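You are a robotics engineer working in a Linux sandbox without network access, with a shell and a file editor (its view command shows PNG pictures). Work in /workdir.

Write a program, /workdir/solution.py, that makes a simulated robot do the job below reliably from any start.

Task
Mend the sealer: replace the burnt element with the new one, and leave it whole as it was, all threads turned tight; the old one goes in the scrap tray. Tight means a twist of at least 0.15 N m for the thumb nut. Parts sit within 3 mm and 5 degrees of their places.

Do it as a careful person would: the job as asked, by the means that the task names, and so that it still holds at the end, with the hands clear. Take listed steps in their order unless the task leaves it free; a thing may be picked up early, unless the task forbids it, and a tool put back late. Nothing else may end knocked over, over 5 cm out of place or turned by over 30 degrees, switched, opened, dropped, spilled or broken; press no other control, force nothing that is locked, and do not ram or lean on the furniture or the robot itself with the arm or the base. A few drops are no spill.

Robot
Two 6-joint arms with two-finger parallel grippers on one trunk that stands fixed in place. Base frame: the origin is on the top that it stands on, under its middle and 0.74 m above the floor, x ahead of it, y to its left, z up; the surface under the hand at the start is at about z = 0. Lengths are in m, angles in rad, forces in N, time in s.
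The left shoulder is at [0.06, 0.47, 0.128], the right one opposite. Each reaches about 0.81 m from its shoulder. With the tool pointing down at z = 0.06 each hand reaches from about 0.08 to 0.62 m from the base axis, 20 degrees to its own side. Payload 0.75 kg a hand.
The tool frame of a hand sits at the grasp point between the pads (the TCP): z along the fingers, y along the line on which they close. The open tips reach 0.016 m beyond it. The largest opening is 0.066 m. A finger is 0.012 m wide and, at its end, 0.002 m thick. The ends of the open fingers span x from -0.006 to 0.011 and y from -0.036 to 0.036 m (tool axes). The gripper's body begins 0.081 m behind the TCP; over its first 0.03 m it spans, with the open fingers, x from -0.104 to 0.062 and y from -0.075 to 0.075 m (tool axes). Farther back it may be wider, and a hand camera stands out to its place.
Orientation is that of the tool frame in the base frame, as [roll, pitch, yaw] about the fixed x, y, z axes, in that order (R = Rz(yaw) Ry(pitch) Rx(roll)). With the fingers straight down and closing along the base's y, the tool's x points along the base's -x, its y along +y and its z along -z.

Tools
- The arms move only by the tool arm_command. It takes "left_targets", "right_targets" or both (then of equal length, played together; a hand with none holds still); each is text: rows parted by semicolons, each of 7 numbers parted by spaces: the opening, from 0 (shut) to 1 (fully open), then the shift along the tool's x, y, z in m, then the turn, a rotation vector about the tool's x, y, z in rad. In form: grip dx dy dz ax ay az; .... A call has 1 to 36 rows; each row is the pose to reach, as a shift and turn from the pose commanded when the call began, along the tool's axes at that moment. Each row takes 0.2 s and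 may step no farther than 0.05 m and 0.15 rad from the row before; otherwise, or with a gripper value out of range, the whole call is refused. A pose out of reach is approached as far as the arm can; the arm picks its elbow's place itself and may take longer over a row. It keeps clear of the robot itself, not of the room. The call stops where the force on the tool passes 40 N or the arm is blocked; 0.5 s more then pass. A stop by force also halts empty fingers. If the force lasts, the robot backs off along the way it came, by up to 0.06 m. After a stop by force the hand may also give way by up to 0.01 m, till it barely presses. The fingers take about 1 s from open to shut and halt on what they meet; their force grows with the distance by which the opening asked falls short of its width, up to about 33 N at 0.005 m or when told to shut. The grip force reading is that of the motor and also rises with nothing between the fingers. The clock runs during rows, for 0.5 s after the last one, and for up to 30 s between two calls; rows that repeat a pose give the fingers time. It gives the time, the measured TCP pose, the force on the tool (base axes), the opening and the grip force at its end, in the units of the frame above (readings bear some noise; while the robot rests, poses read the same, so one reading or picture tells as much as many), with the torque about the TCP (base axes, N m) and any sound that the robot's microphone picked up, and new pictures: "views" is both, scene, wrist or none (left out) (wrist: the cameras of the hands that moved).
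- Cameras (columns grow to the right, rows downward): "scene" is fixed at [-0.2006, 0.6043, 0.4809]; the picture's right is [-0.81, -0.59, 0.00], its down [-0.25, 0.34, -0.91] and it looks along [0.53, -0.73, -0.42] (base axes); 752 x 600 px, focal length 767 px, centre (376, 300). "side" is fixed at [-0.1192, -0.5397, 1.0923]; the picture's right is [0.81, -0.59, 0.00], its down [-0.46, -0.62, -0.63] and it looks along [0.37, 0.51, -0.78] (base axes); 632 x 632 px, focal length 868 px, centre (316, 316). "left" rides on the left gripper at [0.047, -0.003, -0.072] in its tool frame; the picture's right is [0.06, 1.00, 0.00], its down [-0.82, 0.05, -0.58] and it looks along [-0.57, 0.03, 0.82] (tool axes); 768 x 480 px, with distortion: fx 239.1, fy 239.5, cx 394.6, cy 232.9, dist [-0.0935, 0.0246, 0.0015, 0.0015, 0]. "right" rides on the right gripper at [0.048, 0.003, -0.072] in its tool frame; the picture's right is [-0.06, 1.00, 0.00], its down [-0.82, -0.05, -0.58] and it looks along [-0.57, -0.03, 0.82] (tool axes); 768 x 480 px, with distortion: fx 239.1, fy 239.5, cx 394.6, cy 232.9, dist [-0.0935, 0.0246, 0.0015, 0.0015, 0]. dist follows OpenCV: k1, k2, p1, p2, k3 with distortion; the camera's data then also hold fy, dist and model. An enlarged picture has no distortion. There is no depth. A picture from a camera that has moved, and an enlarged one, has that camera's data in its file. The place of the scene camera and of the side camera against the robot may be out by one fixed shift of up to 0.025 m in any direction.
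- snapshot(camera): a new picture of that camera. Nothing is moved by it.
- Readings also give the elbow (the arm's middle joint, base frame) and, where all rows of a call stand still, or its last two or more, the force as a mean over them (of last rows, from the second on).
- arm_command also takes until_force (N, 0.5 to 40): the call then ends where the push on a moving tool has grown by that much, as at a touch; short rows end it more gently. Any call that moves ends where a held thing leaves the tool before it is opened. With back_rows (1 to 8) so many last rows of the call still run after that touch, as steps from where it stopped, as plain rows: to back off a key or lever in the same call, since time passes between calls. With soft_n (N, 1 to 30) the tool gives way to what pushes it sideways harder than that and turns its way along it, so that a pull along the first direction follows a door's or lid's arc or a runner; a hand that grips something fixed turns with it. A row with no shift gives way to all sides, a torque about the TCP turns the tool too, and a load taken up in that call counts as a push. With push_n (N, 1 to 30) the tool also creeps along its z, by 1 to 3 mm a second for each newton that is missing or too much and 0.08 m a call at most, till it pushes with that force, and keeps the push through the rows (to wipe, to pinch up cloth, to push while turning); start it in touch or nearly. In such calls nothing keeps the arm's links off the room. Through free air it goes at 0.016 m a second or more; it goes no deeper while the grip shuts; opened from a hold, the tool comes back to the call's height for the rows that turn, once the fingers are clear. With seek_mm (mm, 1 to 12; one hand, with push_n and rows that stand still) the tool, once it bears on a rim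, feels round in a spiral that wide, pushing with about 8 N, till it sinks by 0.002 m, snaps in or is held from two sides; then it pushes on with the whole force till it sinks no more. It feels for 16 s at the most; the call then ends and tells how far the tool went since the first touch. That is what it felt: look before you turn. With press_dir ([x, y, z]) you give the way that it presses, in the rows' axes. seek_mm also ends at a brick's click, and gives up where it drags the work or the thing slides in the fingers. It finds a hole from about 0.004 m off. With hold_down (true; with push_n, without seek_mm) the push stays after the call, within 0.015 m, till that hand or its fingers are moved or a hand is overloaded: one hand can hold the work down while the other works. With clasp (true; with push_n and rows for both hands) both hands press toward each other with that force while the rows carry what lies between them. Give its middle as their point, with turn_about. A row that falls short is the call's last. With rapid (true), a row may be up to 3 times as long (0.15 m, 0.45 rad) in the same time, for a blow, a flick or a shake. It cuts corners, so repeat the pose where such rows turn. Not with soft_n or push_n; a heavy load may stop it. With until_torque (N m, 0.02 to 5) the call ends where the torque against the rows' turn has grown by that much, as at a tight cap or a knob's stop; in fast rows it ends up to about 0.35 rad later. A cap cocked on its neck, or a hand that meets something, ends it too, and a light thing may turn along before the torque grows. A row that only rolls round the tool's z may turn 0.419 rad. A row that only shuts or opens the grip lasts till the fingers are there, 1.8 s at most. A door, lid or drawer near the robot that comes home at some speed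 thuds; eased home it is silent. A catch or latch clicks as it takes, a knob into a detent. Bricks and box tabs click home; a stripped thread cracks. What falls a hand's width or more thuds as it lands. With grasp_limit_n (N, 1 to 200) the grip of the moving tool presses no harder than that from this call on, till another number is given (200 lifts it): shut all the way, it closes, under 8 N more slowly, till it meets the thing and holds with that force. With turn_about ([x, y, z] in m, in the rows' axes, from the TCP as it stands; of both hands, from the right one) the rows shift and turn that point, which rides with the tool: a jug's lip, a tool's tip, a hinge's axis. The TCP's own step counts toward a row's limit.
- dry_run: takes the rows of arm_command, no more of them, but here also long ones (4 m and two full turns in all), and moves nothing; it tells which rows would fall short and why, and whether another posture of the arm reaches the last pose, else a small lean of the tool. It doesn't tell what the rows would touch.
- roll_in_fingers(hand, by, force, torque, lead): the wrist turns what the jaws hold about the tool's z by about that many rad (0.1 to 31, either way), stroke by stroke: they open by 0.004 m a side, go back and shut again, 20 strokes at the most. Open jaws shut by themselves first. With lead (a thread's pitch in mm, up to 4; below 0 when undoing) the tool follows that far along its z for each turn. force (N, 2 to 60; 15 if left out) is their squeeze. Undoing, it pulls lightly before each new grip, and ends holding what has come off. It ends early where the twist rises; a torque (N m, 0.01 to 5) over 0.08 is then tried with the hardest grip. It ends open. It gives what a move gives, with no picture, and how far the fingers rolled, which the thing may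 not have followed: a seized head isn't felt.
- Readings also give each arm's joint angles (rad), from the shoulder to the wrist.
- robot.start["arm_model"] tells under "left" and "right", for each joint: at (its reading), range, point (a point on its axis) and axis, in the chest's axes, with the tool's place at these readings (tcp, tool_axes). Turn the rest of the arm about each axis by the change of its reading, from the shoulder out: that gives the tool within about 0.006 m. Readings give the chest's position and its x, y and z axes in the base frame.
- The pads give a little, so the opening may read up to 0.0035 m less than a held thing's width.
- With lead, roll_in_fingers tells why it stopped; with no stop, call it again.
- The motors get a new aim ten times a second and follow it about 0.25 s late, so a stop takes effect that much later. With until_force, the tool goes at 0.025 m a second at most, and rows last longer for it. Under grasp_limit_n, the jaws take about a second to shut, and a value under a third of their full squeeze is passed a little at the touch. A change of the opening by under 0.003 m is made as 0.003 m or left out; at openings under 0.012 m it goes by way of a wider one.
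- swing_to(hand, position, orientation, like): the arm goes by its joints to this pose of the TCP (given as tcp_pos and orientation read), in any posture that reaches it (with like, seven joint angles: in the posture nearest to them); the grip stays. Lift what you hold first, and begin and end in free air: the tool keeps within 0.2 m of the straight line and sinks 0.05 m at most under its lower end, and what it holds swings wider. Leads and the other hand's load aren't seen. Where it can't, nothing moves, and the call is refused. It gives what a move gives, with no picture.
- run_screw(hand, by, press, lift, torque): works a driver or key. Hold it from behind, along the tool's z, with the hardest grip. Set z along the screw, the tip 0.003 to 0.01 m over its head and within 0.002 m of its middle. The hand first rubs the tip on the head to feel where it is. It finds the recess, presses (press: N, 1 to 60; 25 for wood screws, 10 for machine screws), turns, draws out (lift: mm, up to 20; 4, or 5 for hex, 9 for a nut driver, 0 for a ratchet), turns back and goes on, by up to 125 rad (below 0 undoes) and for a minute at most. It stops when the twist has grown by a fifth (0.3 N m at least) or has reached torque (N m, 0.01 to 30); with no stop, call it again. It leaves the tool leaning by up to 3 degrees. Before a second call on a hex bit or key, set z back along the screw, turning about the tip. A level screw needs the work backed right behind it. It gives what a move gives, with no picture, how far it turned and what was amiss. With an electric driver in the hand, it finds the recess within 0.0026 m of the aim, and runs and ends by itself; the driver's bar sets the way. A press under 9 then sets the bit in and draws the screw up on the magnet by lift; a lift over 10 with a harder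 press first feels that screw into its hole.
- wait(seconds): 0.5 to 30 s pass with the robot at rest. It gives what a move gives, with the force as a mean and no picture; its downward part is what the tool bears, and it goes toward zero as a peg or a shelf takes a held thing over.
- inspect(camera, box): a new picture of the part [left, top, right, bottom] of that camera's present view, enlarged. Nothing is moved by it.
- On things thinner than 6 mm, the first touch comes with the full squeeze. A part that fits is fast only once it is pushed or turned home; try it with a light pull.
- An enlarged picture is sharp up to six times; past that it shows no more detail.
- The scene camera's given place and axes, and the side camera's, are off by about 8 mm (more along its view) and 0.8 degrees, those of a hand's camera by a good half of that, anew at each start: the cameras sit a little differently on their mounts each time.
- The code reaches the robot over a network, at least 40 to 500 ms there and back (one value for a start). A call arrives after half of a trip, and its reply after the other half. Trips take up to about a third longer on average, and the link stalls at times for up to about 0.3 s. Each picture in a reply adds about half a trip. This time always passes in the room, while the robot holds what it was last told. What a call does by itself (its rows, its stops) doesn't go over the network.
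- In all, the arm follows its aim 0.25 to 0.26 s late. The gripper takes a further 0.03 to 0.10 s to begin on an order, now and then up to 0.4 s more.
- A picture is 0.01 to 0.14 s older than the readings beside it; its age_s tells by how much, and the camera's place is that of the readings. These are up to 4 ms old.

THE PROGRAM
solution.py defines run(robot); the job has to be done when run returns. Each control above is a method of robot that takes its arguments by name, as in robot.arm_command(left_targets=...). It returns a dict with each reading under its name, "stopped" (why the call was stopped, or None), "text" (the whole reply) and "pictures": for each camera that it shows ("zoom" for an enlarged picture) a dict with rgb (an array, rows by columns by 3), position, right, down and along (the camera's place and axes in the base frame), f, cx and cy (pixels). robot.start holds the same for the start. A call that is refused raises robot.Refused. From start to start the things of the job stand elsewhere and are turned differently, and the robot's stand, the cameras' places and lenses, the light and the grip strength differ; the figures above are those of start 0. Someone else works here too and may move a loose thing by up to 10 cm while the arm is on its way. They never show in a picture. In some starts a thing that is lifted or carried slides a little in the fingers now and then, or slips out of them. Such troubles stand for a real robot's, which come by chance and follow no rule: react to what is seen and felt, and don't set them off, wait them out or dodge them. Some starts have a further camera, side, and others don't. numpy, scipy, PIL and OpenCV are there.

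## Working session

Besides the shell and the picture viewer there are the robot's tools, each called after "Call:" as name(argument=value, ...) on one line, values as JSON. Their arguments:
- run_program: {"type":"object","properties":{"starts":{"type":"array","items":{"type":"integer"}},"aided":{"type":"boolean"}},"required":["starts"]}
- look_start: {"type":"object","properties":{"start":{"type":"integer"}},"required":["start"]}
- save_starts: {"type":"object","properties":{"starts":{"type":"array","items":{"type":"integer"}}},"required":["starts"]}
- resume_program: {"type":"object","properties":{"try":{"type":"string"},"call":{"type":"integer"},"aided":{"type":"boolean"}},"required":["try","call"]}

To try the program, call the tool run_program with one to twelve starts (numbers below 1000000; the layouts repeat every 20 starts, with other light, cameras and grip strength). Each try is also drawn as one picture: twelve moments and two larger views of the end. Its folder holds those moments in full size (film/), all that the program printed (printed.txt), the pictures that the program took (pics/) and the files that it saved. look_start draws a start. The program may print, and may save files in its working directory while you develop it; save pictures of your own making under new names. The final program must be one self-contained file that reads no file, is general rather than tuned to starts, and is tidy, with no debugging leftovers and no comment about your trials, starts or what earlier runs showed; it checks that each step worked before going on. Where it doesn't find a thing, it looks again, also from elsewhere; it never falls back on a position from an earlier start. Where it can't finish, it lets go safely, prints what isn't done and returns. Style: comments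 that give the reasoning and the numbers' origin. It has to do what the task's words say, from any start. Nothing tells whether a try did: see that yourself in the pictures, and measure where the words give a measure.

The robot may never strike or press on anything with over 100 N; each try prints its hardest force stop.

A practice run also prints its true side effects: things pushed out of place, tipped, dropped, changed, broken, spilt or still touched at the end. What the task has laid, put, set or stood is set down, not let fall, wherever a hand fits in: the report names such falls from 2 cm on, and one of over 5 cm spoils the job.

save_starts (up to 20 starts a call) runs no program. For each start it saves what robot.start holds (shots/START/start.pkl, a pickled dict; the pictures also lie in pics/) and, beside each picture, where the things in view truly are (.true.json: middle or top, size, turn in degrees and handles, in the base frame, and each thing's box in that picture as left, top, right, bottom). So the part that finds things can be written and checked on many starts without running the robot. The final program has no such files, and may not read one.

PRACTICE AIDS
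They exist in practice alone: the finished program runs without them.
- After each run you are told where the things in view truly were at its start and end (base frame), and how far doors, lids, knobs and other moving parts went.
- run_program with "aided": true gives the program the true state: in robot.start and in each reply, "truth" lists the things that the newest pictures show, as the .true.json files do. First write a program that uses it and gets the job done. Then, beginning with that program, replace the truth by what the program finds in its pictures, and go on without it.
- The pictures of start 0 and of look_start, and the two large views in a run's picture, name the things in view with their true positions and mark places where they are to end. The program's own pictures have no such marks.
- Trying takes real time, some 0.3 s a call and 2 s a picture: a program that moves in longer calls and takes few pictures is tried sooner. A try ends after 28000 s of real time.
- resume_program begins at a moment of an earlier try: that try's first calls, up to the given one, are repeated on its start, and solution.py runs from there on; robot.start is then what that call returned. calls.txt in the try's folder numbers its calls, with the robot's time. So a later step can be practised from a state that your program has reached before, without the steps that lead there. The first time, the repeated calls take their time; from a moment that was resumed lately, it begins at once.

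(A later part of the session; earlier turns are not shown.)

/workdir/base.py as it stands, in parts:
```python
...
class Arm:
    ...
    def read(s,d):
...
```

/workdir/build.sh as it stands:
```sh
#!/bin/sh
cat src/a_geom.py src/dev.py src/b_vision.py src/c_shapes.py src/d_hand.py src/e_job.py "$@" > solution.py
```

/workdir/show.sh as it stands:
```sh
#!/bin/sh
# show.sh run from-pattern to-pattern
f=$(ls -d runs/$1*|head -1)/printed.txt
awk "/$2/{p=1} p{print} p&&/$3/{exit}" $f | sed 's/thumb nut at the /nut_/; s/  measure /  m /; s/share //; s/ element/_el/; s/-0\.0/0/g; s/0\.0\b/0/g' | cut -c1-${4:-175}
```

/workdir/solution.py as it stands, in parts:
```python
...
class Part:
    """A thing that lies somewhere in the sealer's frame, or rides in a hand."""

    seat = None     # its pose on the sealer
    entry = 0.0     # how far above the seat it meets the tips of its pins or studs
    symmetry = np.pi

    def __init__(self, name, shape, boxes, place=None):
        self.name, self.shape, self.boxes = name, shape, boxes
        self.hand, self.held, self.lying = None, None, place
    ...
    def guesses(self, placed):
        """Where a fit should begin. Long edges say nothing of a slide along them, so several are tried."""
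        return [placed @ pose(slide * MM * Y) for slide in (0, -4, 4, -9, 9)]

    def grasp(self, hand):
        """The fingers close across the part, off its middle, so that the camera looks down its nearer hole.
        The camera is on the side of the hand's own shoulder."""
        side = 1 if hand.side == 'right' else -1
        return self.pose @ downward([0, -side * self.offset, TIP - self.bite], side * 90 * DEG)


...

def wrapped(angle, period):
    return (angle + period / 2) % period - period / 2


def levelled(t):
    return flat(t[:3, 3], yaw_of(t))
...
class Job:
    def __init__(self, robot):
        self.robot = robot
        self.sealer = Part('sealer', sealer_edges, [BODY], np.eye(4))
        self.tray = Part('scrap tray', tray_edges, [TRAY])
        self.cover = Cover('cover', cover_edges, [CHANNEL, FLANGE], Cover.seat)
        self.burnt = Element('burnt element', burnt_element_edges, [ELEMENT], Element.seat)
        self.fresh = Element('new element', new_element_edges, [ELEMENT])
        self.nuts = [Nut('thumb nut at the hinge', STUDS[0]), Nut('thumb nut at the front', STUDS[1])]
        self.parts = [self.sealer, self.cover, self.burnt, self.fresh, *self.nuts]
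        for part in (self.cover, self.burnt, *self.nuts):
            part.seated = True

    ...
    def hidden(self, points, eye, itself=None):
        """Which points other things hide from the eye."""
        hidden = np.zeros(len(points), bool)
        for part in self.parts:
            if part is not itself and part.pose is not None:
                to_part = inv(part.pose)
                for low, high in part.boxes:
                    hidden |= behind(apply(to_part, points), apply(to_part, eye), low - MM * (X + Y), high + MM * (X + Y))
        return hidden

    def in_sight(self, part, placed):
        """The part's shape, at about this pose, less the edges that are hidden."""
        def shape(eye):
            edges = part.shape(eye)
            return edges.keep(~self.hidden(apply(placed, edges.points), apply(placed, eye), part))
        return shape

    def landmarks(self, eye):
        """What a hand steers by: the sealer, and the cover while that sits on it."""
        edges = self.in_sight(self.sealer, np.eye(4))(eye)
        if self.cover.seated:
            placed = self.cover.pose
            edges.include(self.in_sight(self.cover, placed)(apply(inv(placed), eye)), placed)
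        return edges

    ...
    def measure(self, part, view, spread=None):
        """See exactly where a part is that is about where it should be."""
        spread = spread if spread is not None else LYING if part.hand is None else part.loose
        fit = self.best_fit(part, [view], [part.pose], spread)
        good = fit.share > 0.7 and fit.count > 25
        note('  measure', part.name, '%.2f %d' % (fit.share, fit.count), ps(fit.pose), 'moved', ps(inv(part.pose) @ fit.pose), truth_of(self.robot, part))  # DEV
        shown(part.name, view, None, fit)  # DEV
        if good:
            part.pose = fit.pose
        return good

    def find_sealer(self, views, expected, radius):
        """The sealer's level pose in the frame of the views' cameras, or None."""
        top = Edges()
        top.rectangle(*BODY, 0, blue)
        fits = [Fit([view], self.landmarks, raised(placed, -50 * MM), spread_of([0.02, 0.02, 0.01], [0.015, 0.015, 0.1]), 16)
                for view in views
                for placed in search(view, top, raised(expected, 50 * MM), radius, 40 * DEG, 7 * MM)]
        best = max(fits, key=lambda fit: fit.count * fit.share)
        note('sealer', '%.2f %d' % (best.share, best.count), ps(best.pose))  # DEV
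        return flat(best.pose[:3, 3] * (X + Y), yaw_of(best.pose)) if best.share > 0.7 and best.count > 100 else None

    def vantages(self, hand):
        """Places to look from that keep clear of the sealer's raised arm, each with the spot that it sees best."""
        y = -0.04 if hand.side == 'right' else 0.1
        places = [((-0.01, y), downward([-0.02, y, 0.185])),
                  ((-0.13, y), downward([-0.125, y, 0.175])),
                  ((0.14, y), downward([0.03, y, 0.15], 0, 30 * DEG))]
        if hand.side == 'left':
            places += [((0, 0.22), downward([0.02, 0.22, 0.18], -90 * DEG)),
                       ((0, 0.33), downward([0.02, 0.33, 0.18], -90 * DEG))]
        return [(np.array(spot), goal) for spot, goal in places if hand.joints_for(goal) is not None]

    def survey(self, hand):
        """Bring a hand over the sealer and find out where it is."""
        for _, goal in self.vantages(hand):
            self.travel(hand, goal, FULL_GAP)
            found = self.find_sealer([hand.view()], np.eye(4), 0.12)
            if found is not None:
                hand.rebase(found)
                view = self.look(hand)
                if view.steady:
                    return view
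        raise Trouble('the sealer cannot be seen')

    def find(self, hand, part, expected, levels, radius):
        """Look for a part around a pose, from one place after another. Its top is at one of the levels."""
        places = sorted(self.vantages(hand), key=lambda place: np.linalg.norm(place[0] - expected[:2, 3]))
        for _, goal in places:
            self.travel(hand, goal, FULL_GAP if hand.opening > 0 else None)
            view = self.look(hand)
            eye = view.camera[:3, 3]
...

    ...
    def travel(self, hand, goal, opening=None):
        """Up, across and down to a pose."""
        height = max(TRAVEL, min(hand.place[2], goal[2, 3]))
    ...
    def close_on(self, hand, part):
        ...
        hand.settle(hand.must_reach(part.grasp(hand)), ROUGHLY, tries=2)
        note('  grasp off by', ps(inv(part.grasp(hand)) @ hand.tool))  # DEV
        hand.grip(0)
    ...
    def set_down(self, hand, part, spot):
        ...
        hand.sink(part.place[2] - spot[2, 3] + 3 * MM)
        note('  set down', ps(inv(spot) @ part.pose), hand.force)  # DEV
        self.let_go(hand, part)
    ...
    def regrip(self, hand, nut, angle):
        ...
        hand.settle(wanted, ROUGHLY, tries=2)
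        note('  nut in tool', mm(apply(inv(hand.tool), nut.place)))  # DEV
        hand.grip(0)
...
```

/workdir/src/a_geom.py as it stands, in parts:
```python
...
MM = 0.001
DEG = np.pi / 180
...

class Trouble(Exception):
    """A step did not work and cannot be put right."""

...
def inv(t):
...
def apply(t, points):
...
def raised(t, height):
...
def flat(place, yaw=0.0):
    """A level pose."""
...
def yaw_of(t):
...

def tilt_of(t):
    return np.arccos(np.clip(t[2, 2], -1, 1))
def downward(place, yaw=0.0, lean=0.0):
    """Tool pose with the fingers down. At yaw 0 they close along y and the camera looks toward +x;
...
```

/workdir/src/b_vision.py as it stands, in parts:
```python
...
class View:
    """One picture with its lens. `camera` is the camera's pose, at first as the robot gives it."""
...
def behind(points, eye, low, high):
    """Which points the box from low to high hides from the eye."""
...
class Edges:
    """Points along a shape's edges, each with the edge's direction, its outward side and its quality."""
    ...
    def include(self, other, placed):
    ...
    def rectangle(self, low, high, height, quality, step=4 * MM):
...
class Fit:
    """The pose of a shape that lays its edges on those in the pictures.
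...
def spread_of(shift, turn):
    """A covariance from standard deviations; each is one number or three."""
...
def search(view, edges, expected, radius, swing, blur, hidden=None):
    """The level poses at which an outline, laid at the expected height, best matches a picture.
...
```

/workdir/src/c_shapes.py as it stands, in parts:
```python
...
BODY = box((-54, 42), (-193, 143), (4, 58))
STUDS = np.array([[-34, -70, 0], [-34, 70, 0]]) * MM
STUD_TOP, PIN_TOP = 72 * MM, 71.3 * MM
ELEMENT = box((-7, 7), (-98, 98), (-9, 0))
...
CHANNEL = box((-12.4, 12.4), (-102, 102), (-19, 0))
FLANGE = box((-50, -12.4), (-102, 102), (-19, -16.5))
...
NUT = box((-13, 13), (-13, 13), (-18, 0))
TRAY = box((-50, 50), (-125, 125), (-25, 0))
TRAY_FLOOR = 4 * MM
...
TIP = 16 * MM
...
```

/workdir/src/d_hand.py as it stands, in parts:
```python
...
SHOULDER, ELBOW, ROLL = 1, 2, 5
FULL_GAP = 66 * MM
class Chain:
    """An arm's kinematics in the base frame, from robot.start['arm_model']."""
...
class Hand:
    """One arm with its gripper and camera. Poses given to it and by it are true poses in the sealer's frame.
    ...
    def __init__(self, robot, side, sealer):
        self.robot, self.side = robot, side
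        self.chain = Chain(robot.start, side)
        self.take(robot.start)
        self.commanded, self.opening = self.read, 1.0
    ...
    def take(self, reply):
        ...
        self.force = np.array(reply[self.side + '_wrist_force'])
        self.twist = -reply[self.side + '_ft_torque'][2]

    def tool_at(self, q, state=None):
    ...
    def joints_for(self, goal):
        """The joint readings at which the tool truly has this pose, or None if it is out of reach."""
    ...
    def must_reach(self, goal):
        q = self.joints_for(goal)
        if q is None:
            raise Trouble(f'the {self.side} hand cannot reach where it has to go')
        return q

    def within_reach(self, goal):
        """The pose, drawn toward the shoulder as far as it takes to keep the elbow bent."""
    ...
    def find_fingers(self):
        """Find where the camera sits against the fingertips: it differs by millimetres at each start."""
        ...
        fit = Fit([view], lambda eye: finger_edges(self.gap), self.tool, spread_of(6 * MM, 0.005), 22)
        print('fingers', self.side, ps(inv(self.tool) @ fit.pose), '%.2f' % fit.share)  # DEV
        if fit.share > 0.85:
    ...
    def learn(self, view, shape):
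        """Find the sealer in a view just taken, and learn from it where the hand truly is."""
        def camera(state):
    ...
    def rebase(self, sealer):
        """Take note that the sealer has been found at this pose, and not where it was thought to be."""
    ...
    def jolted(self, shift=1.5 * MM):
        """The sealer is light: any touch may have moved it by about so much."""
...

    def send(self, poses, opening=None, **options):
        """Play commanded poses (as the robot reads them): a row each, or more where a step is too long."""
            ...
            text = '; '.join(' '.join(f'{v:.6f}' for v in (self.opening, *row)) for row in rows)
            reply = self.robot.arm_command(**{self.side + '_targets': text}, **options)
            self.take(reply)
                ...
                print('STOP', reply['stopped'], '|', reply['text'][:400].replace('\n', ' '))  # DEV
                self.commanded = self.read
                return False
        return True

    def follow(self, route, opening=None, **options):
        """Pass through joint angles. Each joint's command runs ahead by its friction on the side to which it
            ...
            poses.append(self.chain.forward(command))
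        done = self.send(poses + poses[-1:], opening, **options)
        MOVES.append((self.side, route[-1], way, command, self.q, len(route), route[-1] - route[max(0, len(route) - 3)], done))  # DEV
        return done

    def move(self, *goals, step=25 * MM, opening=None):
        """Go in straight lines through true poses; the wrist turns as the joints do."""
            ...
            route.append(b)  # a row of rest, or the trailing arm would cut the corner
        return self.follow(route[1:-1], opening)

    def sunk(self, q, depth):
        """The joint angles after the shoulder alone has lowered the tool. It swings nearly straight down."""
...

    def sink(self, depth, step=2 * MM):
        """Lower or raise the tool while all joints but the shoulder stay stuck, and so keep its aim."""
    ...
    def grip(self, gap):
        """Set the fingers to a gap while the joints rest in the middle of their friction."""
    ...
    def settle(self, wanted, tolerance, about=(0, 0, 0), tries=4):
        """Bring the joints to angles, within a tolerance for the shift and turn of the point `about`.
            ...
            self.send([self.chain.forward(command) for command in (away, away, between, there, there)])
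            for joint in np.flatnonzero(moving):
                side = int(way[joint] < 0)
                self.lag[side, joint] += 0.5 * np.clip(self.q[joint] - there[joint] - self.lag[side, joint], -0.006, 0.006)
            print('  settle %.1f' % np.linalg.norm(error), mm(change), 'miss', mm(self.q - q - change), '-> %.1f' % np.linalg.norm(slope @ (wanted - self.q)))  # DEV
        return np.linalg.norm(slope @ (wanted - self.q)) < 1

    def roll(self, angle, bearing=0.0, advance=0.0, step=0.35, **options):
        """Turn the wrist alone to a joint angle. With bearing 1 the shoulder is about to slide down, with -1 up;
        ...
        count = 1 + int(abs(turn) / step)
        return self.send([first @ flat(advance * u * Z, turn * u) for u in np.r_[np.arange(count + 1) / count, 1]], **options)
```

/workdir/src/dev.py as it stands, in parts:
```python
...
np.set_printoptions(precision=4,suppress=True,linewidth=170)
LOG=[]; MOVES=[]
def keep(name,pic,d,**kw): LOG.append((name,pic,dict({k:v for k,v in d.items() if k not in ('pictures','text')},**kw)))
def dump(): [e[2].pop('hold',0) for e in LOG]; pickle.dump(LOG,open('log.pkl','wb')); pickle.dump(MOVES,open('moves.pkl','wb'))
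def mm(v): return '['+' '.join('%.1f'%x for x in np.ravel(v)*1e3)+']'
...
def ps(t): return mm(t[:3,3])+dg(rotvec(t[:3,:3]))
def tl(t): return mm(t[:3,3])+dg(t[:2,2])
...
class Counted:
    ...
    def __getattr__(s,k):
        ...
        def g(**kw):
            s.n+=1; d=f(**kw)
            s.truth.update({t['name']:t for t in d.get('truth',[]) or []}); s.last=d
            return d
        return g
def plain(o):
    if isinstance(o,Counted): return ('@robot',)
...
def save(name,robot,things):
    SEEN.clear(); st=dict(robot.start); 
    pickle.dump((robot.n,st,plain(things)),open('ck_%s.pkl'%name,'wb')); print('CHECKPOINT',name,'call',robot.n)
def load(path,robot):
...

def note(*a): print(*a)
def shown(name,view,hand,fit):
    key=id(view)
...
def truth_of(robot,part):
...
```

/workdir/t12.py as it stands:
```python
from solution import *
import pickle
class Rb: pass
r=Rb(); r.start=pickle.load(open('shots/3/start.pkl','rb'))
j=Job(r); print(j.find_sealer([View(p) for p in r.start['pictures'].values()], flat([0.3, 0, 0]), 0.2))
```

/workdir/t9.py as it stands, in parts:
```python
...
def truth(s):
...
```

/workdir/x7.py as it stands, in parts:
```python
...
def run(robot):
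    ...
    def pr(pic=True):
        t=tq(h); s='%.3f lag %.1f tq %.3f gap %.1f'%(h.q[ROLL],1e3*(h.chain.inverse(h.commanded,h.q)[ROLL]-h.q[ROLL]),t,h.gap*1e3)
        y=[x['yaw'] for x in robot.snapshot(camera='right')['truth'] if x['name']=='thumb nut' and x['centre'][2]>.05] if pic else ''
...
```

Call:
resume_program(try="014_start3", call=369, aided=true)

```text
start 3: the program ran to its end; ended at 681 s after 60 calls; force stops 0; side effects: sp nut0 is still touched; picture: runs/016_start3/film.png
truly, at the start (base frame, m): new element middle [0.408, -0.015, 0.021], turned -95.0 degrees; element cover middle [0.278, -0.065, 0.067], turned -90.0 degrees; thumb nut middle [0.263, 0.005, 0.07], turned -90.0 degrees; thumb nut middle [0.263, -0.135, 0.07], turned -90.0 degrees; burnt element middle [0.297, -0.065, 0.069], turned -90.0 degrees; scrap top [0.327, 0.175, 0.004], turned -90.0 degrees; spare sealer arm middle [0.297, -0.35, 0.25], turned to 125.0 degrees (shut 0.0, open 125.0); spare sealer middle [0.291, -0.09, 0.056], turned -90.0 degrees; scrap tray middle [0.327, 0.175, 0.013], turned -90.0 degrees; element rest middle [0.408, -0.015, 0.008], turned -95.0 degrees; leaflet middle [0.587, -0.172, 0.133], turned -89.0 degrees; bottle cap middle [0.237, 0.405, 0.011], turned 90.0 degrees; refill bottle middle [0.327, 0.465, 0.07], turned -168.0 degrees
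truly, at the end (base frame, m): new element middle [0.293, -0.066, 0.069], turned -89.0 degrees; element cover middle [0.275, -0.067, 0.067], turned -89.0 degrees; thumb nut middle [0.258, 0.004, 0.07], turned -14.0 degrees; thumb nut middle [0.159, -0.258, 0.009], turned -7.0 degrees; burnt element middle [0.326, 0.176, 0.009], turned -180.0 degrees; scrap top [0.327, 0.175, 0.004], turned -90.0 degrees; spare sealer middle [0.288, -0.091, 0.056], turned -89.0 degrees; element rest middle [0.408, -0.016, 0.008], turned -95.0 degrees; scrap tray middle [0.327, 0.175, 0.013], turned -90.0 degrees; bottle cap middle [0.237, 0.405, 0.011], turned 90.0 degrees; bottle cap middle [0.237, 0.465, 0.011], turned 90.0 degrees; bottle cap middle [0.237, 0.525, 0.011], turned 90.0 degrees; refill bottle middle [0.412, 0.465, 0.07], turned -121.0 degrees; refill bottle middle [0.327, 0.55, 0.07], turned 98.0 degrees; leaflet middle [0.587, -0.172, 0.133], turned -89.0 degrees; bottle cap middle [0.237, 0.585, 0.011], turned 90.0 degrees
truly, parts that move: spare sealer arm turns from 0 (shut) to 125 (open) degrees: 125 at the start, 125 to 125 on the way, 125 at the end
-0.100 lag -0.2 tq -0.074 gap 24.8 [-34.0 70.2 86.8] [-10.0]
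-0.028 lag -2.3 tq -0.056 gap 24.8 [-34.0 70.2 86.8] [-14.0]
0.036 lag 3.8 tq -0.101 gap 24.8 [-33.9 70.2 86.8] [-18.0]
0.104 lag 5.7 tq -0.061 gap 24.8 [-33.9 70.2 86.8] [-22.0]
0.171 lag 9.2 tq -0.145 gap 24.8 [-33.9 70.2 86.8] [-25.0]
0.239 lag 11.2 tq -0.162 gap 24.8 [-33.9 70.2 86.8] [-28.0]
0.314 lag 5.5 tq -0.053 gap 24.4 [-33.8 70.2 86.9] [-29.0]
0.394 lag -3.7 tq 0.054 gap 23.6 [-34.0 70.1 86.9] [-29.0]
0.456 lag 3.9 tq -0.084 gap 23.3 [-34.4 69.7 87.0] [-29.0]
0.514 lag 16.1 tq -0.208 gap 23.1 [-34.3 69.8 87.0] [-30.0]
0.582 lag 17.7 tq -0.242 gap 23.1 [-34.2 69.8 87.1] [-33.0]
0.652 lag 17.8 tq -0.312 gap 23.1 [-34.2 69.8 87.1] [-36.0]
0.720 lag 20.3 tq -0.360 gap 23.1 [-34.3 69.7 87.1] [-39.0]
0.782 lag 28.0 tq -0.417 gap 23.2 [-34.4 69.7 87.1] [-41.0]
0.788 lag -9.0 tq 0.004 gap 31.2 [-34.5 69.7 87.2] [-41.0]
0.786 lag -0.6 tq -0.042 gap 23.2 [-34.5 69.7 87.3] [-41.0]
0.764 lag -17.5 tq 0.155 gap 23.1 [-34.4 70.0 87.4] [-41.0]
0.728 lag -21.8 tq 0.253 gap 23.1 [-34.1 70.1 87.3] [-41.0]
0.699 lag -33.1 tq 0.305 gap 23.1 [-34.1 70.2 87.4] [-40.0]
0.654 lag -27.3 tq 0.321 gap 23.1 [-34.1 70.2 87.4] [-38.0]
0.611 lag -24.2 tq 0.281 gap 23.1 [-34.1 70.2 87.4] [-35.0]
0.569 lag -23.1 tq 0.254 gap 23.1 [-34.1 70.2 87.4] [-33.0]
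0.528 lag -21.9 tq 0.194 gap 23.1 [-34.2 70.2 87.4] [-30.0]
0.485 lag -19.2 tq 0.194 gap 23.1 [-34.2 70.2 87.4] [-28.0]
0.440 lag -13.4 tq 0.101 gap 23.1 [-34.2 70.2 87.4] [-25.0]
0.398 lag -12.2 tq 0.101 gap 23.1 [-34.2 70.2 87.4] [-23.0]
0.358 lag -11.5 tq 0.104 gap 23.1 [-34.2 70.2 87.4] [-21.0]
0.316 lag -10.1 tq 0.102 gap 23.1 [-34.2 70.2 87.4] [-18.0]
0.278 lag -11.4 tq 0.067 gap 23.1 [-34.2 70.2 87.4] [-16.0]
0.234 lag -7.5 tq 0.031 gap 23.1 [-34.2 70.2 87.4] [-14.0]
```

```bash
cd /workdir; python - <<'E'
s=open('src/d_hand.py').read()
s=s.replace("""        self.twist = -reply[self.side + '_ft_torque'][2]
""","""        self.twist = -self.read[:3, 2] @ reply[self.side + '_ft_torque']
""")
s=s.replace("""                self.commanded = self.read
                return False
        return True
""","""                self.commanded = self.read
                raise Setback(f'the {self.side} hand was {reply["stopped"]}')
""")
s=s.replace("def send(self, poses, opening=None, **options):","def send(self, poses, opening=None):").replace("text}, **options)","text})")
s=s.replace("def follow(self, route, opening=None, **options):","def follow(self, route, opening=None):")
s=s.replace("""        done = self.send(poses + poses[-1:], opening, **options)
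""","""        self.send(poses + poses[-1:], opening)
""").replace(""", done))  # DEV
        return done
""",""", True))  # DEV
""")
s=s.replace("return self.follow(","self.follow(")
s=s.replace("step=0.35, **options):","step=0.35):").replace("return self.send([first @","self.send([first @").replace("1]], **options)","1]])")
s=s.replace("""    def sink(self, depth""","""    def over(self, goal, height):
        \"\"\"The joint angles from which the shoulder alone lowers the tool by this height to a pose.\"\"\"
        return self.sunk(self.must_reach(goal), -height)

    def sink(self, depth""")
s=s.replace("""            for joint in np.flatnonzero(moving):
""","""            SETTLES.append((self.side, q, change, way, run_up, there, self.q, self.lag.copy()))  # DEV
            for joint in np.flatnonzero(moving):
""")
s=s.replace("            print('  settle","            detail('  settle")
s=s.replace("raise Trouble(f'the {self.side} hand cannot reach","raise Setback(f'the {self.side} hand cannot reach")
open('src/d_hand.py','w').write(s)
a=open('src/a_geom.py').read()
a=a.replace('''class Trouble(Exception):
    """A step did not work and cannot be put right."""''','''class Setback(Exception):
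    """A step did not work; it may when it is tried again."""''')
a=a.replace('''def tilt_of''','''def wrapped(angle, period):
    return (angle + period / 2) % period - period / 2


def tilt_of''')
open('src/a_geom.py','w').write(a)
d=open('src/dev.py').read()
d=d.replace("MOVES=[]","MOVES=[]; SETTLES=[]").replace("pickle.dump(MOVES,","pickle.dump((MOVES,SETTLES),")
d=d.replace("def note(*a): print(*a)\n","NOTES=open('notes.txt','w')\ndef note(*a): print(*a,file=NOTES,flush=True)\ndetail=note\n")
d=d.replace("s.truth.update({t['name']:t for t in d.get('truth',[]) or []}); s.last=d","s.truth.update({t['name']:t for t in d.get('truth',[]) or []}); s.last=d\n            if d.get('truth'): s.nuts=[t for t in d['truth'] if t['name']=='thumb nut']\n            if 'sound' in d.get('text','') or 'heard' in d.get('text',''): note('SOUND',[l for l in d['text'].split('\\n') if 'sound' in l or 'heard' in l])")
d=d.replace("t=T[n]\n","t=T[n]\n    if 'nut' in n and robot.__dict__.get('nuts'): t=min(robot.nuts,key=lambda t:np.linalg.norm(apply(inv(S),t['centre'])-part.place))\n")
d=d.replace("print('CHECKPOINT',name,'call',robot.n)","note('CHECKPOINT',name,'call',robot.n)")
open('src/dev.py','w').write(d)
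E
sed -i "s/print('fingers'/note('fingers'/; s/print('STOP', reply\['stopped'\].*/note('STOP', reply['stopped'])  # DEV/" src/d_hand.py
cat > src/e_job.py <<'E'

# ---------------------------------------------------------------------------------------------
# The things
# ---------------------------------------------------------------------------------------------

class Part:
    """A thing that lies somewhere in the sealer's frame, or rides in a hand."""

    symmetry = np.pi

    def __init__(self, name, shape, boxes, place=None):
        self.name, self.shape, self.boxes = name, shape, boxes
        self.hand, self.held, self.lying = None, None, place
        self.seated = False

    @property
    def pose(self):
        return self.lying if self.hand is None else self.hand.tool @ self.held

    @pose.setter
    def pose(self, placed):
        if self.hand is None:
            self.lying = placed
        else:
            self.held = inv(self.hand.tool) @ placed

    @property
    def place(self):
        return self.pose[:3, 3]

    @property
    def height(self):
        return -self.boxes[0][0, 2]

    def taken_by(self, hand):
        placed = self.pose
        self.hand, self.seated = hand, False
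        self.pose = placed

    def guesses(self, placed):
        """Where a fit should begin. Long edges say nothing of a slide along them, so several are tried."""
        return [placed @ pose(slide * MM * Y) for slide in (0, -4, 4, -9, 9)]

    def grasp(self, hand):
        """The fingers close across the part, off its middle, so that the camera looks down its nearer hole."""
        return self.pose @ downward([0, -np.sign(hand.facing) * self.offset, TIP - self.bite], hand.facing)

    def tool_for(self, placed):
        """The tool's pose that brings the held part to a pose."""
        return placed @ inv(self.held)


class Element(Part):
    # 6 mm of its 9 mm height keep the fingertips off what it lies on.
    width, opening, bite, offset = 14 * MM, 30 * MM, 6 * MM, 40 * MM
    seat = flat([0, 0, 73 * MM])
    entry = drop = PIN_TOP - 64 * MM
    loose = spread_of([1 * MM, 5 * MM, 2 * MM], np.array([3, 0.5, 1]) * DEG)
    tolerance = [0.7 * MM, 0.7 * MM, 2 * MM, 1.2 * DEG, 2 * DEG, 0.45 * DEG]


class Cover(Part):
    width, opening, bite, offset = 25 * MM, 40 * MM, 9 * MM, 20 * MM
    seat = flat([0, 0, 77 * MM])
    entry = drop = STUD_TOP - 58 * MM
    symmetry = 2 * np.pi
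    loose = spread_of([1 * MM, 5 * MM, 2 * MM], np.array([3, 2, 1]) * DEG)
    tolerance = [0.8 * MM, 0.8 * MM, 2 * MM, 1.2 * DEG, 1.5 * DEG, 0.6 * DEG]


class Nut(Part):
    width, bite = 25 * MM, 8 * MM
    entry, drop = STUD_TOP - 61 * MM, 4.5 * MM
    symmetry = np.pi / 6
    loose = spread_of([2 * MM, 1 * MM, 2 * MM], np.array([1.5, 1.5, 12]) * DEG)
    tolerance = [0.6 * MM, 0.6 * MM, 2 * MM, 1.5 * DEG, 1.5 * DEG, 20 * DEG]

    def __init__(self, name, stud):
        self.seat = flat(stud + 79 * MM * Z)
        super().__init__(name, nut_edges, [NUT * [0.95, 0.95, 1]], self.seat)

    @property
    def opening(self):
        """On its stud, a finger opened any wider would not pass between it and the cover's channel."""
        return 31 * MM if np.linalg.norm(self.place - self.seat[:3, 3]) < 15 * MM else 42 * MM

    def guesses(self, placed):
        return [placed @ flat([0, 0, 0], turn * DEG) for turn in (0, 10, -10)]

    def grasp(self, hand):
        """On two of its flats."""
        yaw = hand.facing + wrapped(yaw_of(self.pose) + self.symmetry / 2, self.symmetry)
        return downward(self.place + (TIP - self.bite) * Z, yaw)

    def tool_for(self, placed):
        turn = self.hand.facing + np.pi - yaw_of(placed @ inv(self.held))
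        return placed @ flat([0, 0, 0], turn) @ inv(self.held)


# ---------------------------------------------------------------------------------------------
# The job
# ---------------------------------------------------------------------------------------------

LYING = spread_of([5 * MM, 5 * MM, 1.5 * MM], np.array([0.5, 0.5, 5]) * DEG)
ROUGHLY = [1.2 * MM, 1.2 * MM, 1.8 * MM, 2 * DEG, 2 * DEG, 2 * DEG]
TRAVEL = 135 * MM  # height of the grasp point at which fingers and load clear the nuts by 2 cm
STROKE = 2.75      # the wrist rolls from -3.05 to 3.05 rad; the rest is kept for finding the nut's flats


class Job:
    def __init__(self, robot):
        self.robot = robot
        self.sealer = Part('sealer', sealer_edges, [BODY], np.eye(4))
        self.tray = Part('scrap tray', tray_edges, [TRAY])
        self.cover = Cover('cover', cover_edges, [CHANNEL, FLANGE], Cover.seat)
        self.burnt = Element('burnt element', burnt_element_edges, [ELEMENT], Element.seat)
        self.fresh = Element('new element', new_element_edges, [ELEMENT])
        self.nuts = [Nut('thumb nut at the hinge', STUDS[0]), Nut('thumb nut at the front', STUDS[1])]
        self.parts = [self.sealer, self.cover, self.burnt, self.fresh, *self.nuts]
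        for part in (self.cover, self.burnt, *self.nuts):
            part.seated = True

    # -- seeing --

    def hidden(self, points, eye, itself=None):
        """Which points other things hide from the eye."""
        hidden = np.zeros(len(points), bool)
        for part in self.parts:
            if part is not itself and part.pose is not None:
                to_part = inv(part.pose)
                for low, high in part.boxes:
                    hidden |= behind(apply(to_part, points), apply(to_part, eye), low - MM * (X + Y), high + MM * (X + Y))
        return hidden

    def in_sight(self, part, placed):
        """The part's shape, at about this pose, less the edges that are hidden."""
        def shape(eye):
            edges = part.shape(eye)
            return edges.keep(~self.hidden(apply(placed, edges.points), apply(placed, eye), part))
        return shape

    def landmarks(self, eye):
        """What a hand steers by: the sealer, and the cover while that sits on it."""
        edges = self.in_sight(self.sealer, np.eye(4))(eye)
        if self.cover.seated:
            placed = self.cover.pose
            edges.include(self.in_sight(self.cover, placed)(apply(inv(placed), eye)), placed)
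        return edges

    def look(self, hand):
        view = hand.view()
        view.steady = hand.learn(view, self.landmarks)
        note('look', len(LOG), hand.side[0], hand.note, tl(hand.tool), 'gap %.1f' % (hand.gap * 1e3))  # DEV
        shown('look', view, hand, hand.fit)  # DEV
        return view

    def best_fit(self, part, views, places, spread, reach=8):
        fits = [Fit(views, self.in_sight(part, placed), placed, spread, reach, guess)
                for placed in places for guess in part.guesses(placed)]
        return max(fits, key=lambda fit: fit.count * fit.share)

    def measure(self, part, view, spread=None):
        """See exactly where a part is that is about where it should be."""
        spread = spread if spread is not None else LYING if part.hand is None else part.loose
        fit = self.best_fit(part, [view], [part.pose], spread)
        good = fit.share > 0.7 and fit.count > 25
        note('  measure' if good else '  MISS', part.name, '%.2f %d' % (fit.share, fit.count), ps(fit.pose), 'moved', ps(inv(part.pose) @ fit.pose), truth_of(self.robot, part))  # DEV
        shown(part.name, view, None, fit)  # DEV
        if good:
            part.pose = fit.pose
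        return good

    def check(self, hand, part):
        if not self.measure(part, self.look(hand)):
            raise Setback(f'the {part.name} is not where it was')

    def find_sealer(self, views, expected, radius):
        """The sealer's level pose in the frame of the views' cameras, or None."""
        top = Edges()
        top.rectangle(*BODY, 0, blue)
        fits = [Fit([view], self.landmarks, raised(placed, -50 * MM), spread_of([0.02, 0.02, 0.01], [0.015, 0.015, 0.1]), 16)
                for view in views
                for placed in search(view, top, raised(expected, 50 * MM), radius, 40 * DEG, 7 * MM)]
        best = max(fits, key=lambda fit: fit.count * fit.share)
        note('sealer', '%.2f %d' % (best.share, best.count), ps(best.pose))  # DEV
        return flat(best.pose[:3, 3] * (X + Y), yaw_of(best.pose)) if best.share > 0.7 and best.count > 100 else None

    def vantages(self, hand):
        """Places to look from that keep clear of the sealer's raised arm, each with the spot that it sees best."""
        y = -0.04 if hand.side == 'right' else 0.1
        places = [((-0.01, y), downward([-0.02, y, 0.185])),
                  ((-0.13, y), downward([-0.125, y, 0.175])),
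                  ((0.14, y), downward([0.03, y, 0.15], 0, 30 * DEG))]
        if hand.side == 'left':
            places += [((0, 0.22), downward([0.02, 0.22, 0.18], -90 * DEG)),
                       ((0, 0.33), downward([0.02, 0.33, 0.18], -90 * DEG))]
        return [(np.array(spot), hand.within_reach(goal)) for spot, goal in places]

    def survey(self, hand):
        """Bring a hand over the sealer and find out where it is."""
        for _, goal in self.vantages(hand):
            self.travel(hand, goal, FULL_GAP)
            found = self.find_sealer([hand.view()], np.eye(4), 0.12)
            if found is not None:
                hand.rebase(found)
                view = self.look(hand)
                if view.steady:
                    return view
        raise Setback('the sealer cannot be seen')

    def find(self, hand, part, expected, levels, radius=0.12):
        """Look for a part around a pose, from one place after another. Its top is at one of the levels."""
        places = sorted(self.vantages(hand), key=lambda place: np.linalg.norm(place[0] - expected[:2, 3]))
        for _, goal in places:
            self.travel(hand, goal, FULL_GAP if hand.opening > 0 else None)
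            view = self.look(hand)
            eye = view.camera[:3, 3]
            swing = 0 if isinstance(part, Nut) else min(part.symmetry / 2, 60 * DEG)
            blur = 5 * MM if part is self.tray else 2.5 * MM
            found = [placed for level in levels
                     for placed in search(view, part.shape(Z), raised(expected, level - expected[2, 3]), radius, swing, blur,
                                          lambda points: self.hidden(points, eye, part))]
            fit = self.best_fit(part, [view], found, LYING, 5)
            note('  find', part.name, '%.2f %d' % (fit.share, fit.count), ps(fit.pose), truth_of(self.robot, part))  # DEV
            shown(part.name, view, None, fit)  # DEV
            if fit.share > 0.7 and fit.count > 0.5 * len(part.shape(Z).points):
                part.pose = fit.pose
                return
        raise Setback(f'the {part.name} cannot be found')

    # -- handling --

    def travel(self, hand, goal, opening=None):
        """Up, across and down to a pose."""
        height = max(TRAVEL, min(hand.place[2], goal[2, 3]))
        way = [raised(t, height - t[2, 3]) for t in (hand.tool, goal) if t[2, 3] < height - 5 * MM] + [goal]
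        hand.move(*[hand.within_reach(t) for t in way], opening=opening)

    def park(self, hand):
        self.travel(hand, downward([-0.14, -0.16, 0.19], 90 * DEG) if hand.side == 'right' else downward([-0.1, 0.32, 0.22]))

    def use(self, hand):
        """One hand works at a time, and the other waits out of its way."""
        if hand is not self.working:
            self.park(self.working)
            self.working = hand
            self.survey(hand)
        return hand

    def let_go(self, hand, part):
        hand.grip(part.opening)
        part.taken_by(None)
        hand.jolted()
        hand.sink(-part.bite - 8 * MM, 4 * MM)

    def close_on(self, hand, part):
        """Bring the open fingers round a part, looking at it all the way, and shut them."""
        self.travel(hand, raised(part.grasp(hand), 45 * MM), part.opening)
        self.check(hand, part)
        hover = part.bite + 8 * MM
        hand.move(hand.tool_at(hand.over(part.grasp(hand), hover)), step=10 * MM)
        self.check(hand, part)
        hand.settle(hand.over(part.grasp(hand), hover), ROUGHLY)
        hand.sink(hand.place[2] - part.grasp(hand)[2, 3], 3 * MM)
        self.check(hand, part)
        hand.settle(hand.must_reach(part.grasp(hand)), ROUGHLY, tries=3)
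        note('  grasp off by', ps(inv(part.grasp(hand)) @ hand.tool))  # DEV
        hand.grip(0)
        hand.jolted()
        note('  gap', mm(hand.gap))  # DEV
        if abs(hand.gap - part.width) > 4 * MM:
            raise Setback(f'the fingers missed the {part.name}')

    def lift(self, hand, part):
        height = part.entry + 3 * MM if part.seated else 5 * MM
        part.taken_by(hand)
        hand.sink(-height)
        hand.move(raised(hand.tool, 15 * MM), step=8 * MM)
        self.check(hand, part)

    def set_down(self, hand, part, spot):
        self.travel(hand, raised(part.tool_for(spot), 30 * MM))
        self.check(hand, part)
        hand.move(hand.tool_at(hand.over(part.tool_for(spot), 9 * MM)), step=7 * MM)
        hand.sink(part.place[2] - spot[2, 3] + 2 * MM)
        note('  set down', ps(inv(spot) @ part.pose), hand.force)  # DEV
        self.let_go(hand, part)
        self.check(hand, part)

    def mount(self, hand, part):
        """Lower a held part over its pins or studs."""
        entry = raised(part.seat, part.entry)
        self.travel(hand, raised(part.tool_for(entry), 20 * MM))
        self.check(hand, part)
        hand.move(hand.tool_at(hand.over(part.tool_for(entry), 6 * MM)), step=5 * MM)
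        for attempt in range(4):
            for _ in range(4):
                self.check(hand, part)
                before = hand.q
                hand.settle(hand.over(part.tool_for(entry), 5 * MM), part.tolerance, part.held[:3, 3])
                if hand.q is before:
                    break
            gap = part.place[2] - entry[2, 3]
            note('  aim', ps(inv(entry) @ hand.tool_at(hand.sunk(hand.q, gap)) @ part.held), 'hover', mm(gap))  # DEV
            hand.sink(gap + part.drop + 2 * MM, 1.5 * MM)
            hand.jolted()
            self.check(hand, part)
            left = part.place[2] - (entry[2, 3] - part.drop)
            note('  mounted' if left < 2.5 * MM else '  NOT MOUNTED', mm(left), hand.force)  # DEV
            if left < 2.5 * MM:
                return
            hand.sink(left - part.drop - 5 * MM)
        raise Setback(f'the {part.name} does not go on')

    # -- turning nuts --

    def see_nut(self, hand, nut):
        if not self.measure(nut, hand.view(nut.place, 140), spread_of([1.5 * MM, 1.5 * MM, 2 * MM], [0.01, 0.01, 0.2])):
            raise Setback(f'the {nut.name} is not where it was')

    def regrip(self, hand, nut, angle):
        """Open, roll the wrist back to about a joint angle, see where the nut has got to, and take it by its flats."""
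        hand.grip(nut.opening)
        hand.roll(angle)
        self.see_nut(hand, nut)
        wanted = hand.must_reach(nut.grasp(hand))
        wanted[ROLL] = angle + wrapped(wanted[ROLL] - angle, nut.symmetry)
        hand.roll(wanted[ROLL])
        hand.settle(wanted, ROUGHLY, tries=3)
        hand.grip(0)
        note('  nut in tool', mm(apply(inv(hand.tool), nut.place)), 'gap', mm(hand.gap))  # DEV

    def unscrew(self, hand, nut):
        heights = [nut.place[2]]
        for _ in range(16):
            hand.roll(-STROKE, -0.5)
            self.regrip(hand, nut, STROKE)
            heights.append(nut.place[2])
            if len(heights) > 3 and heights[-1] - heights[0] > 3 * MM and heights[-1] - heights[-3] < 0.7 * MM:
                break
        note('heights', mm(heights))  # DEV
        nut.taken_by(hand)
        hand.roll(1.0, -1, -12 * MM, 0.14)
        self.lift(hand, nut)

    def screw_down(self, hand, nut):
        nut.taken_by(None)
        twists = []
        for _ in range(14):
            if nut.place[2] > nut.seat[2, 3] + 2 * MM:
                hand.roll(STROKE, 1, 1 * MM)
                twists.append(hand.twist)
            else:
                while hand.q[ROLL] < STROKE:
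                    rise = hand.twist - np.median(twists)
                    hand.roll(hand.q[ROLL] + (0.1 if rise > 0.06 else 0.25), 0.5)
                    twists.append(hand.twist)
                    if hand.twist - np.median(twists) > 0.25:
                        note('twists', np.round(twists, 2))  # DEV
                        self.let_go(hand, nut)
                        self.check(hand, nut)
                        nut.seated = True
                        return
            self.regrip(hand, nut, -STROKE)
        raise Setback(f'the {nut.name} does not get tight')

    # -- the steps --

    def begin(self):
        found = self.find_sealer([View(picture) for picture in self.robot.start['pictures'].values()], flat([0.3, 0, 0]), 0.2)
        if found is None:
            raise Setback('the sealer cannot be seen')
        self.left, self.right = Hand(self.robot, 'left', found), Hand(self.robot, 'right', found)
        for hand in (self.left, self.right):
            hand.move(downward([-0.14, 0.25 if hand is self.left else -0.05, 0.2]))
            hand.find_fingers()
        self.working = self.left
        self.use(self.right)
        self.check(self.right, self.cover)

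    def fetch(self, hand, part, levels):
        self.find(hand, part, part.pose, levels)
        self.close_on(hand, part)
        self.lift(hand, part)

    def take_nut_off(self, k):
        hand, nut = self.use(self.right), self.nuts[k]
        self.close_on(hand, nut)
        self.unscrew(hand, nut)
        self.set_down(hand, nut, flat([(-0.118, -0.168)[k], -0.14, nut.height]))

    def take_cover_off(self):
        hand = self.use(self.right)
        self.close_on(hand, self.cover)
        self.lift(hand, self.cover)
        self.set_down(hand, self.cover, flat([-0.11, 0, self.cover.height]))

    def scrap_element(self):
        hand = self.use(self.left)
        self.find(hand, self.tray, flat([0.03, 0.24, 0.025], 90 * DEG), [0.025])
        self.close_on(hand, self.burnt)
        self.lift(hand, self.burnt)
        spot = raised(self.tray.pose, TRAY_FLOOR + self.burnt.height - self.tray.place[2])
        self.travel(hand, raised(self.burnt.tool_for(spot), 0.11))
        self.check(hand, self.tray)
        self.set_down(hand, self.burnt, flat([*self.tray.place[:2], TRAY_FLOOR + self.burnt.height], yaw_of(self.tray.pose)))

    def fit_element(self):
        self.find(self.use(self.right), self.fresh, flat([0.13, -0.03, 0.025]), [0.025])
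        hand = self.use(max((self.right, self.left), key=lambda hand: hand.ease(raised(self.fresh.grasp(hand), 0.05))))
        self.close_on(hand, self.fresh)
        self.lift(hand, self.fresh)
        self.travel(hand, downward([hand.place[0], max(hand.place[1], -0.05), TRAVEL], hand.facing))
        self.mount(hand, self.fresh)
        self.let_go(hand, self.fresh)
        self.check(hand, self.fresh)

    def put_cover_on(self):
        hand = self.use(self.right)
        self.fetch(hand, self.cover, [self.cover.height])
        self.mount(hand, self.cover)
        self.let_go(hand, self.cover)
        self.check(hand, self.cover)
        self.cover.seated = True

    def put_nut_on(self, k):
        hand, nut = self.use(self.right), self.nuts[k]
        self.fetch(hand, nut, [nut.height])
        self.mount(hand, nut)
        self.screw_down(hand, nut)

    def finish(self):
        self.park(self.working)
E
python - <<'E'
s=open('/workdir/src/d_hand.py').read()
s=s.replace("""        self.chain = Chain(robot.start, side)
""","""        self.facing = 90 * DEG if side == 'right' else -90 * DEG  # the yaw with the camera toward its shoulder
        self.chain = Chain(robot.start, side)
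""")
s=s.replace('''    def within_reach(self, goal):''','''    def ease(self, goal):
        """How far the elbow is still bent at a pose (rad); 0 if it is out of reach."""
        q = self.joints_for(goal)
        return 0 if q is None else q[ELBOW]

    def within_reach(self, goal):''').replace('''            q = self.joints_for(goal)
            if q is not None and q[ELBOW] > 0.45:
''','''            if self.ease(goal) > 0.45:
''')
open('/workdir/src/d_hand.py','w').write(s)
E
cat > x6.py <<'E'

STEPS=[('begin',()),('take_nut_off',(0,)),('take_nut_off',(1,)),('take_cover_off',()),('scrap_element',()),('fit_element',()),('put_cover_on',()),('put_nut_on',(1,)),('put_nut_on',(0,)),('finish',())]
FROM=None
def run(robot):
    k=0
    if FROM: robot,(job,k)=load(FROM,robot)
    else: robot=Counted(robot); job=Job(robot)
    try:
        for i in range(k,len(STEPS)):
            note('=====',STEPS[i],'pic',len(LOG)); getattr(job,STEPS[i][0])(*STEPS[i][1]); save(str(i+1),robot,[job,i+1])
        print('DONE')
    except Setback as e:
        print('SETBACK',STEPS[i],e); note('SETBACK',e)
        for c in robot.start['pictures']: keep(c,robot.snapshot(camera=c)['pictures'][c],{})
    finally: dump()
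E
sed -i 's#/printed.txt#/notes.txt#; s#runs/$1\*#runs/$1#' show.sh; sh build.sh x6.py; python t12.py | head -1
```

```text
[[ 0.9999  0.0105  0.      0.3033]
```

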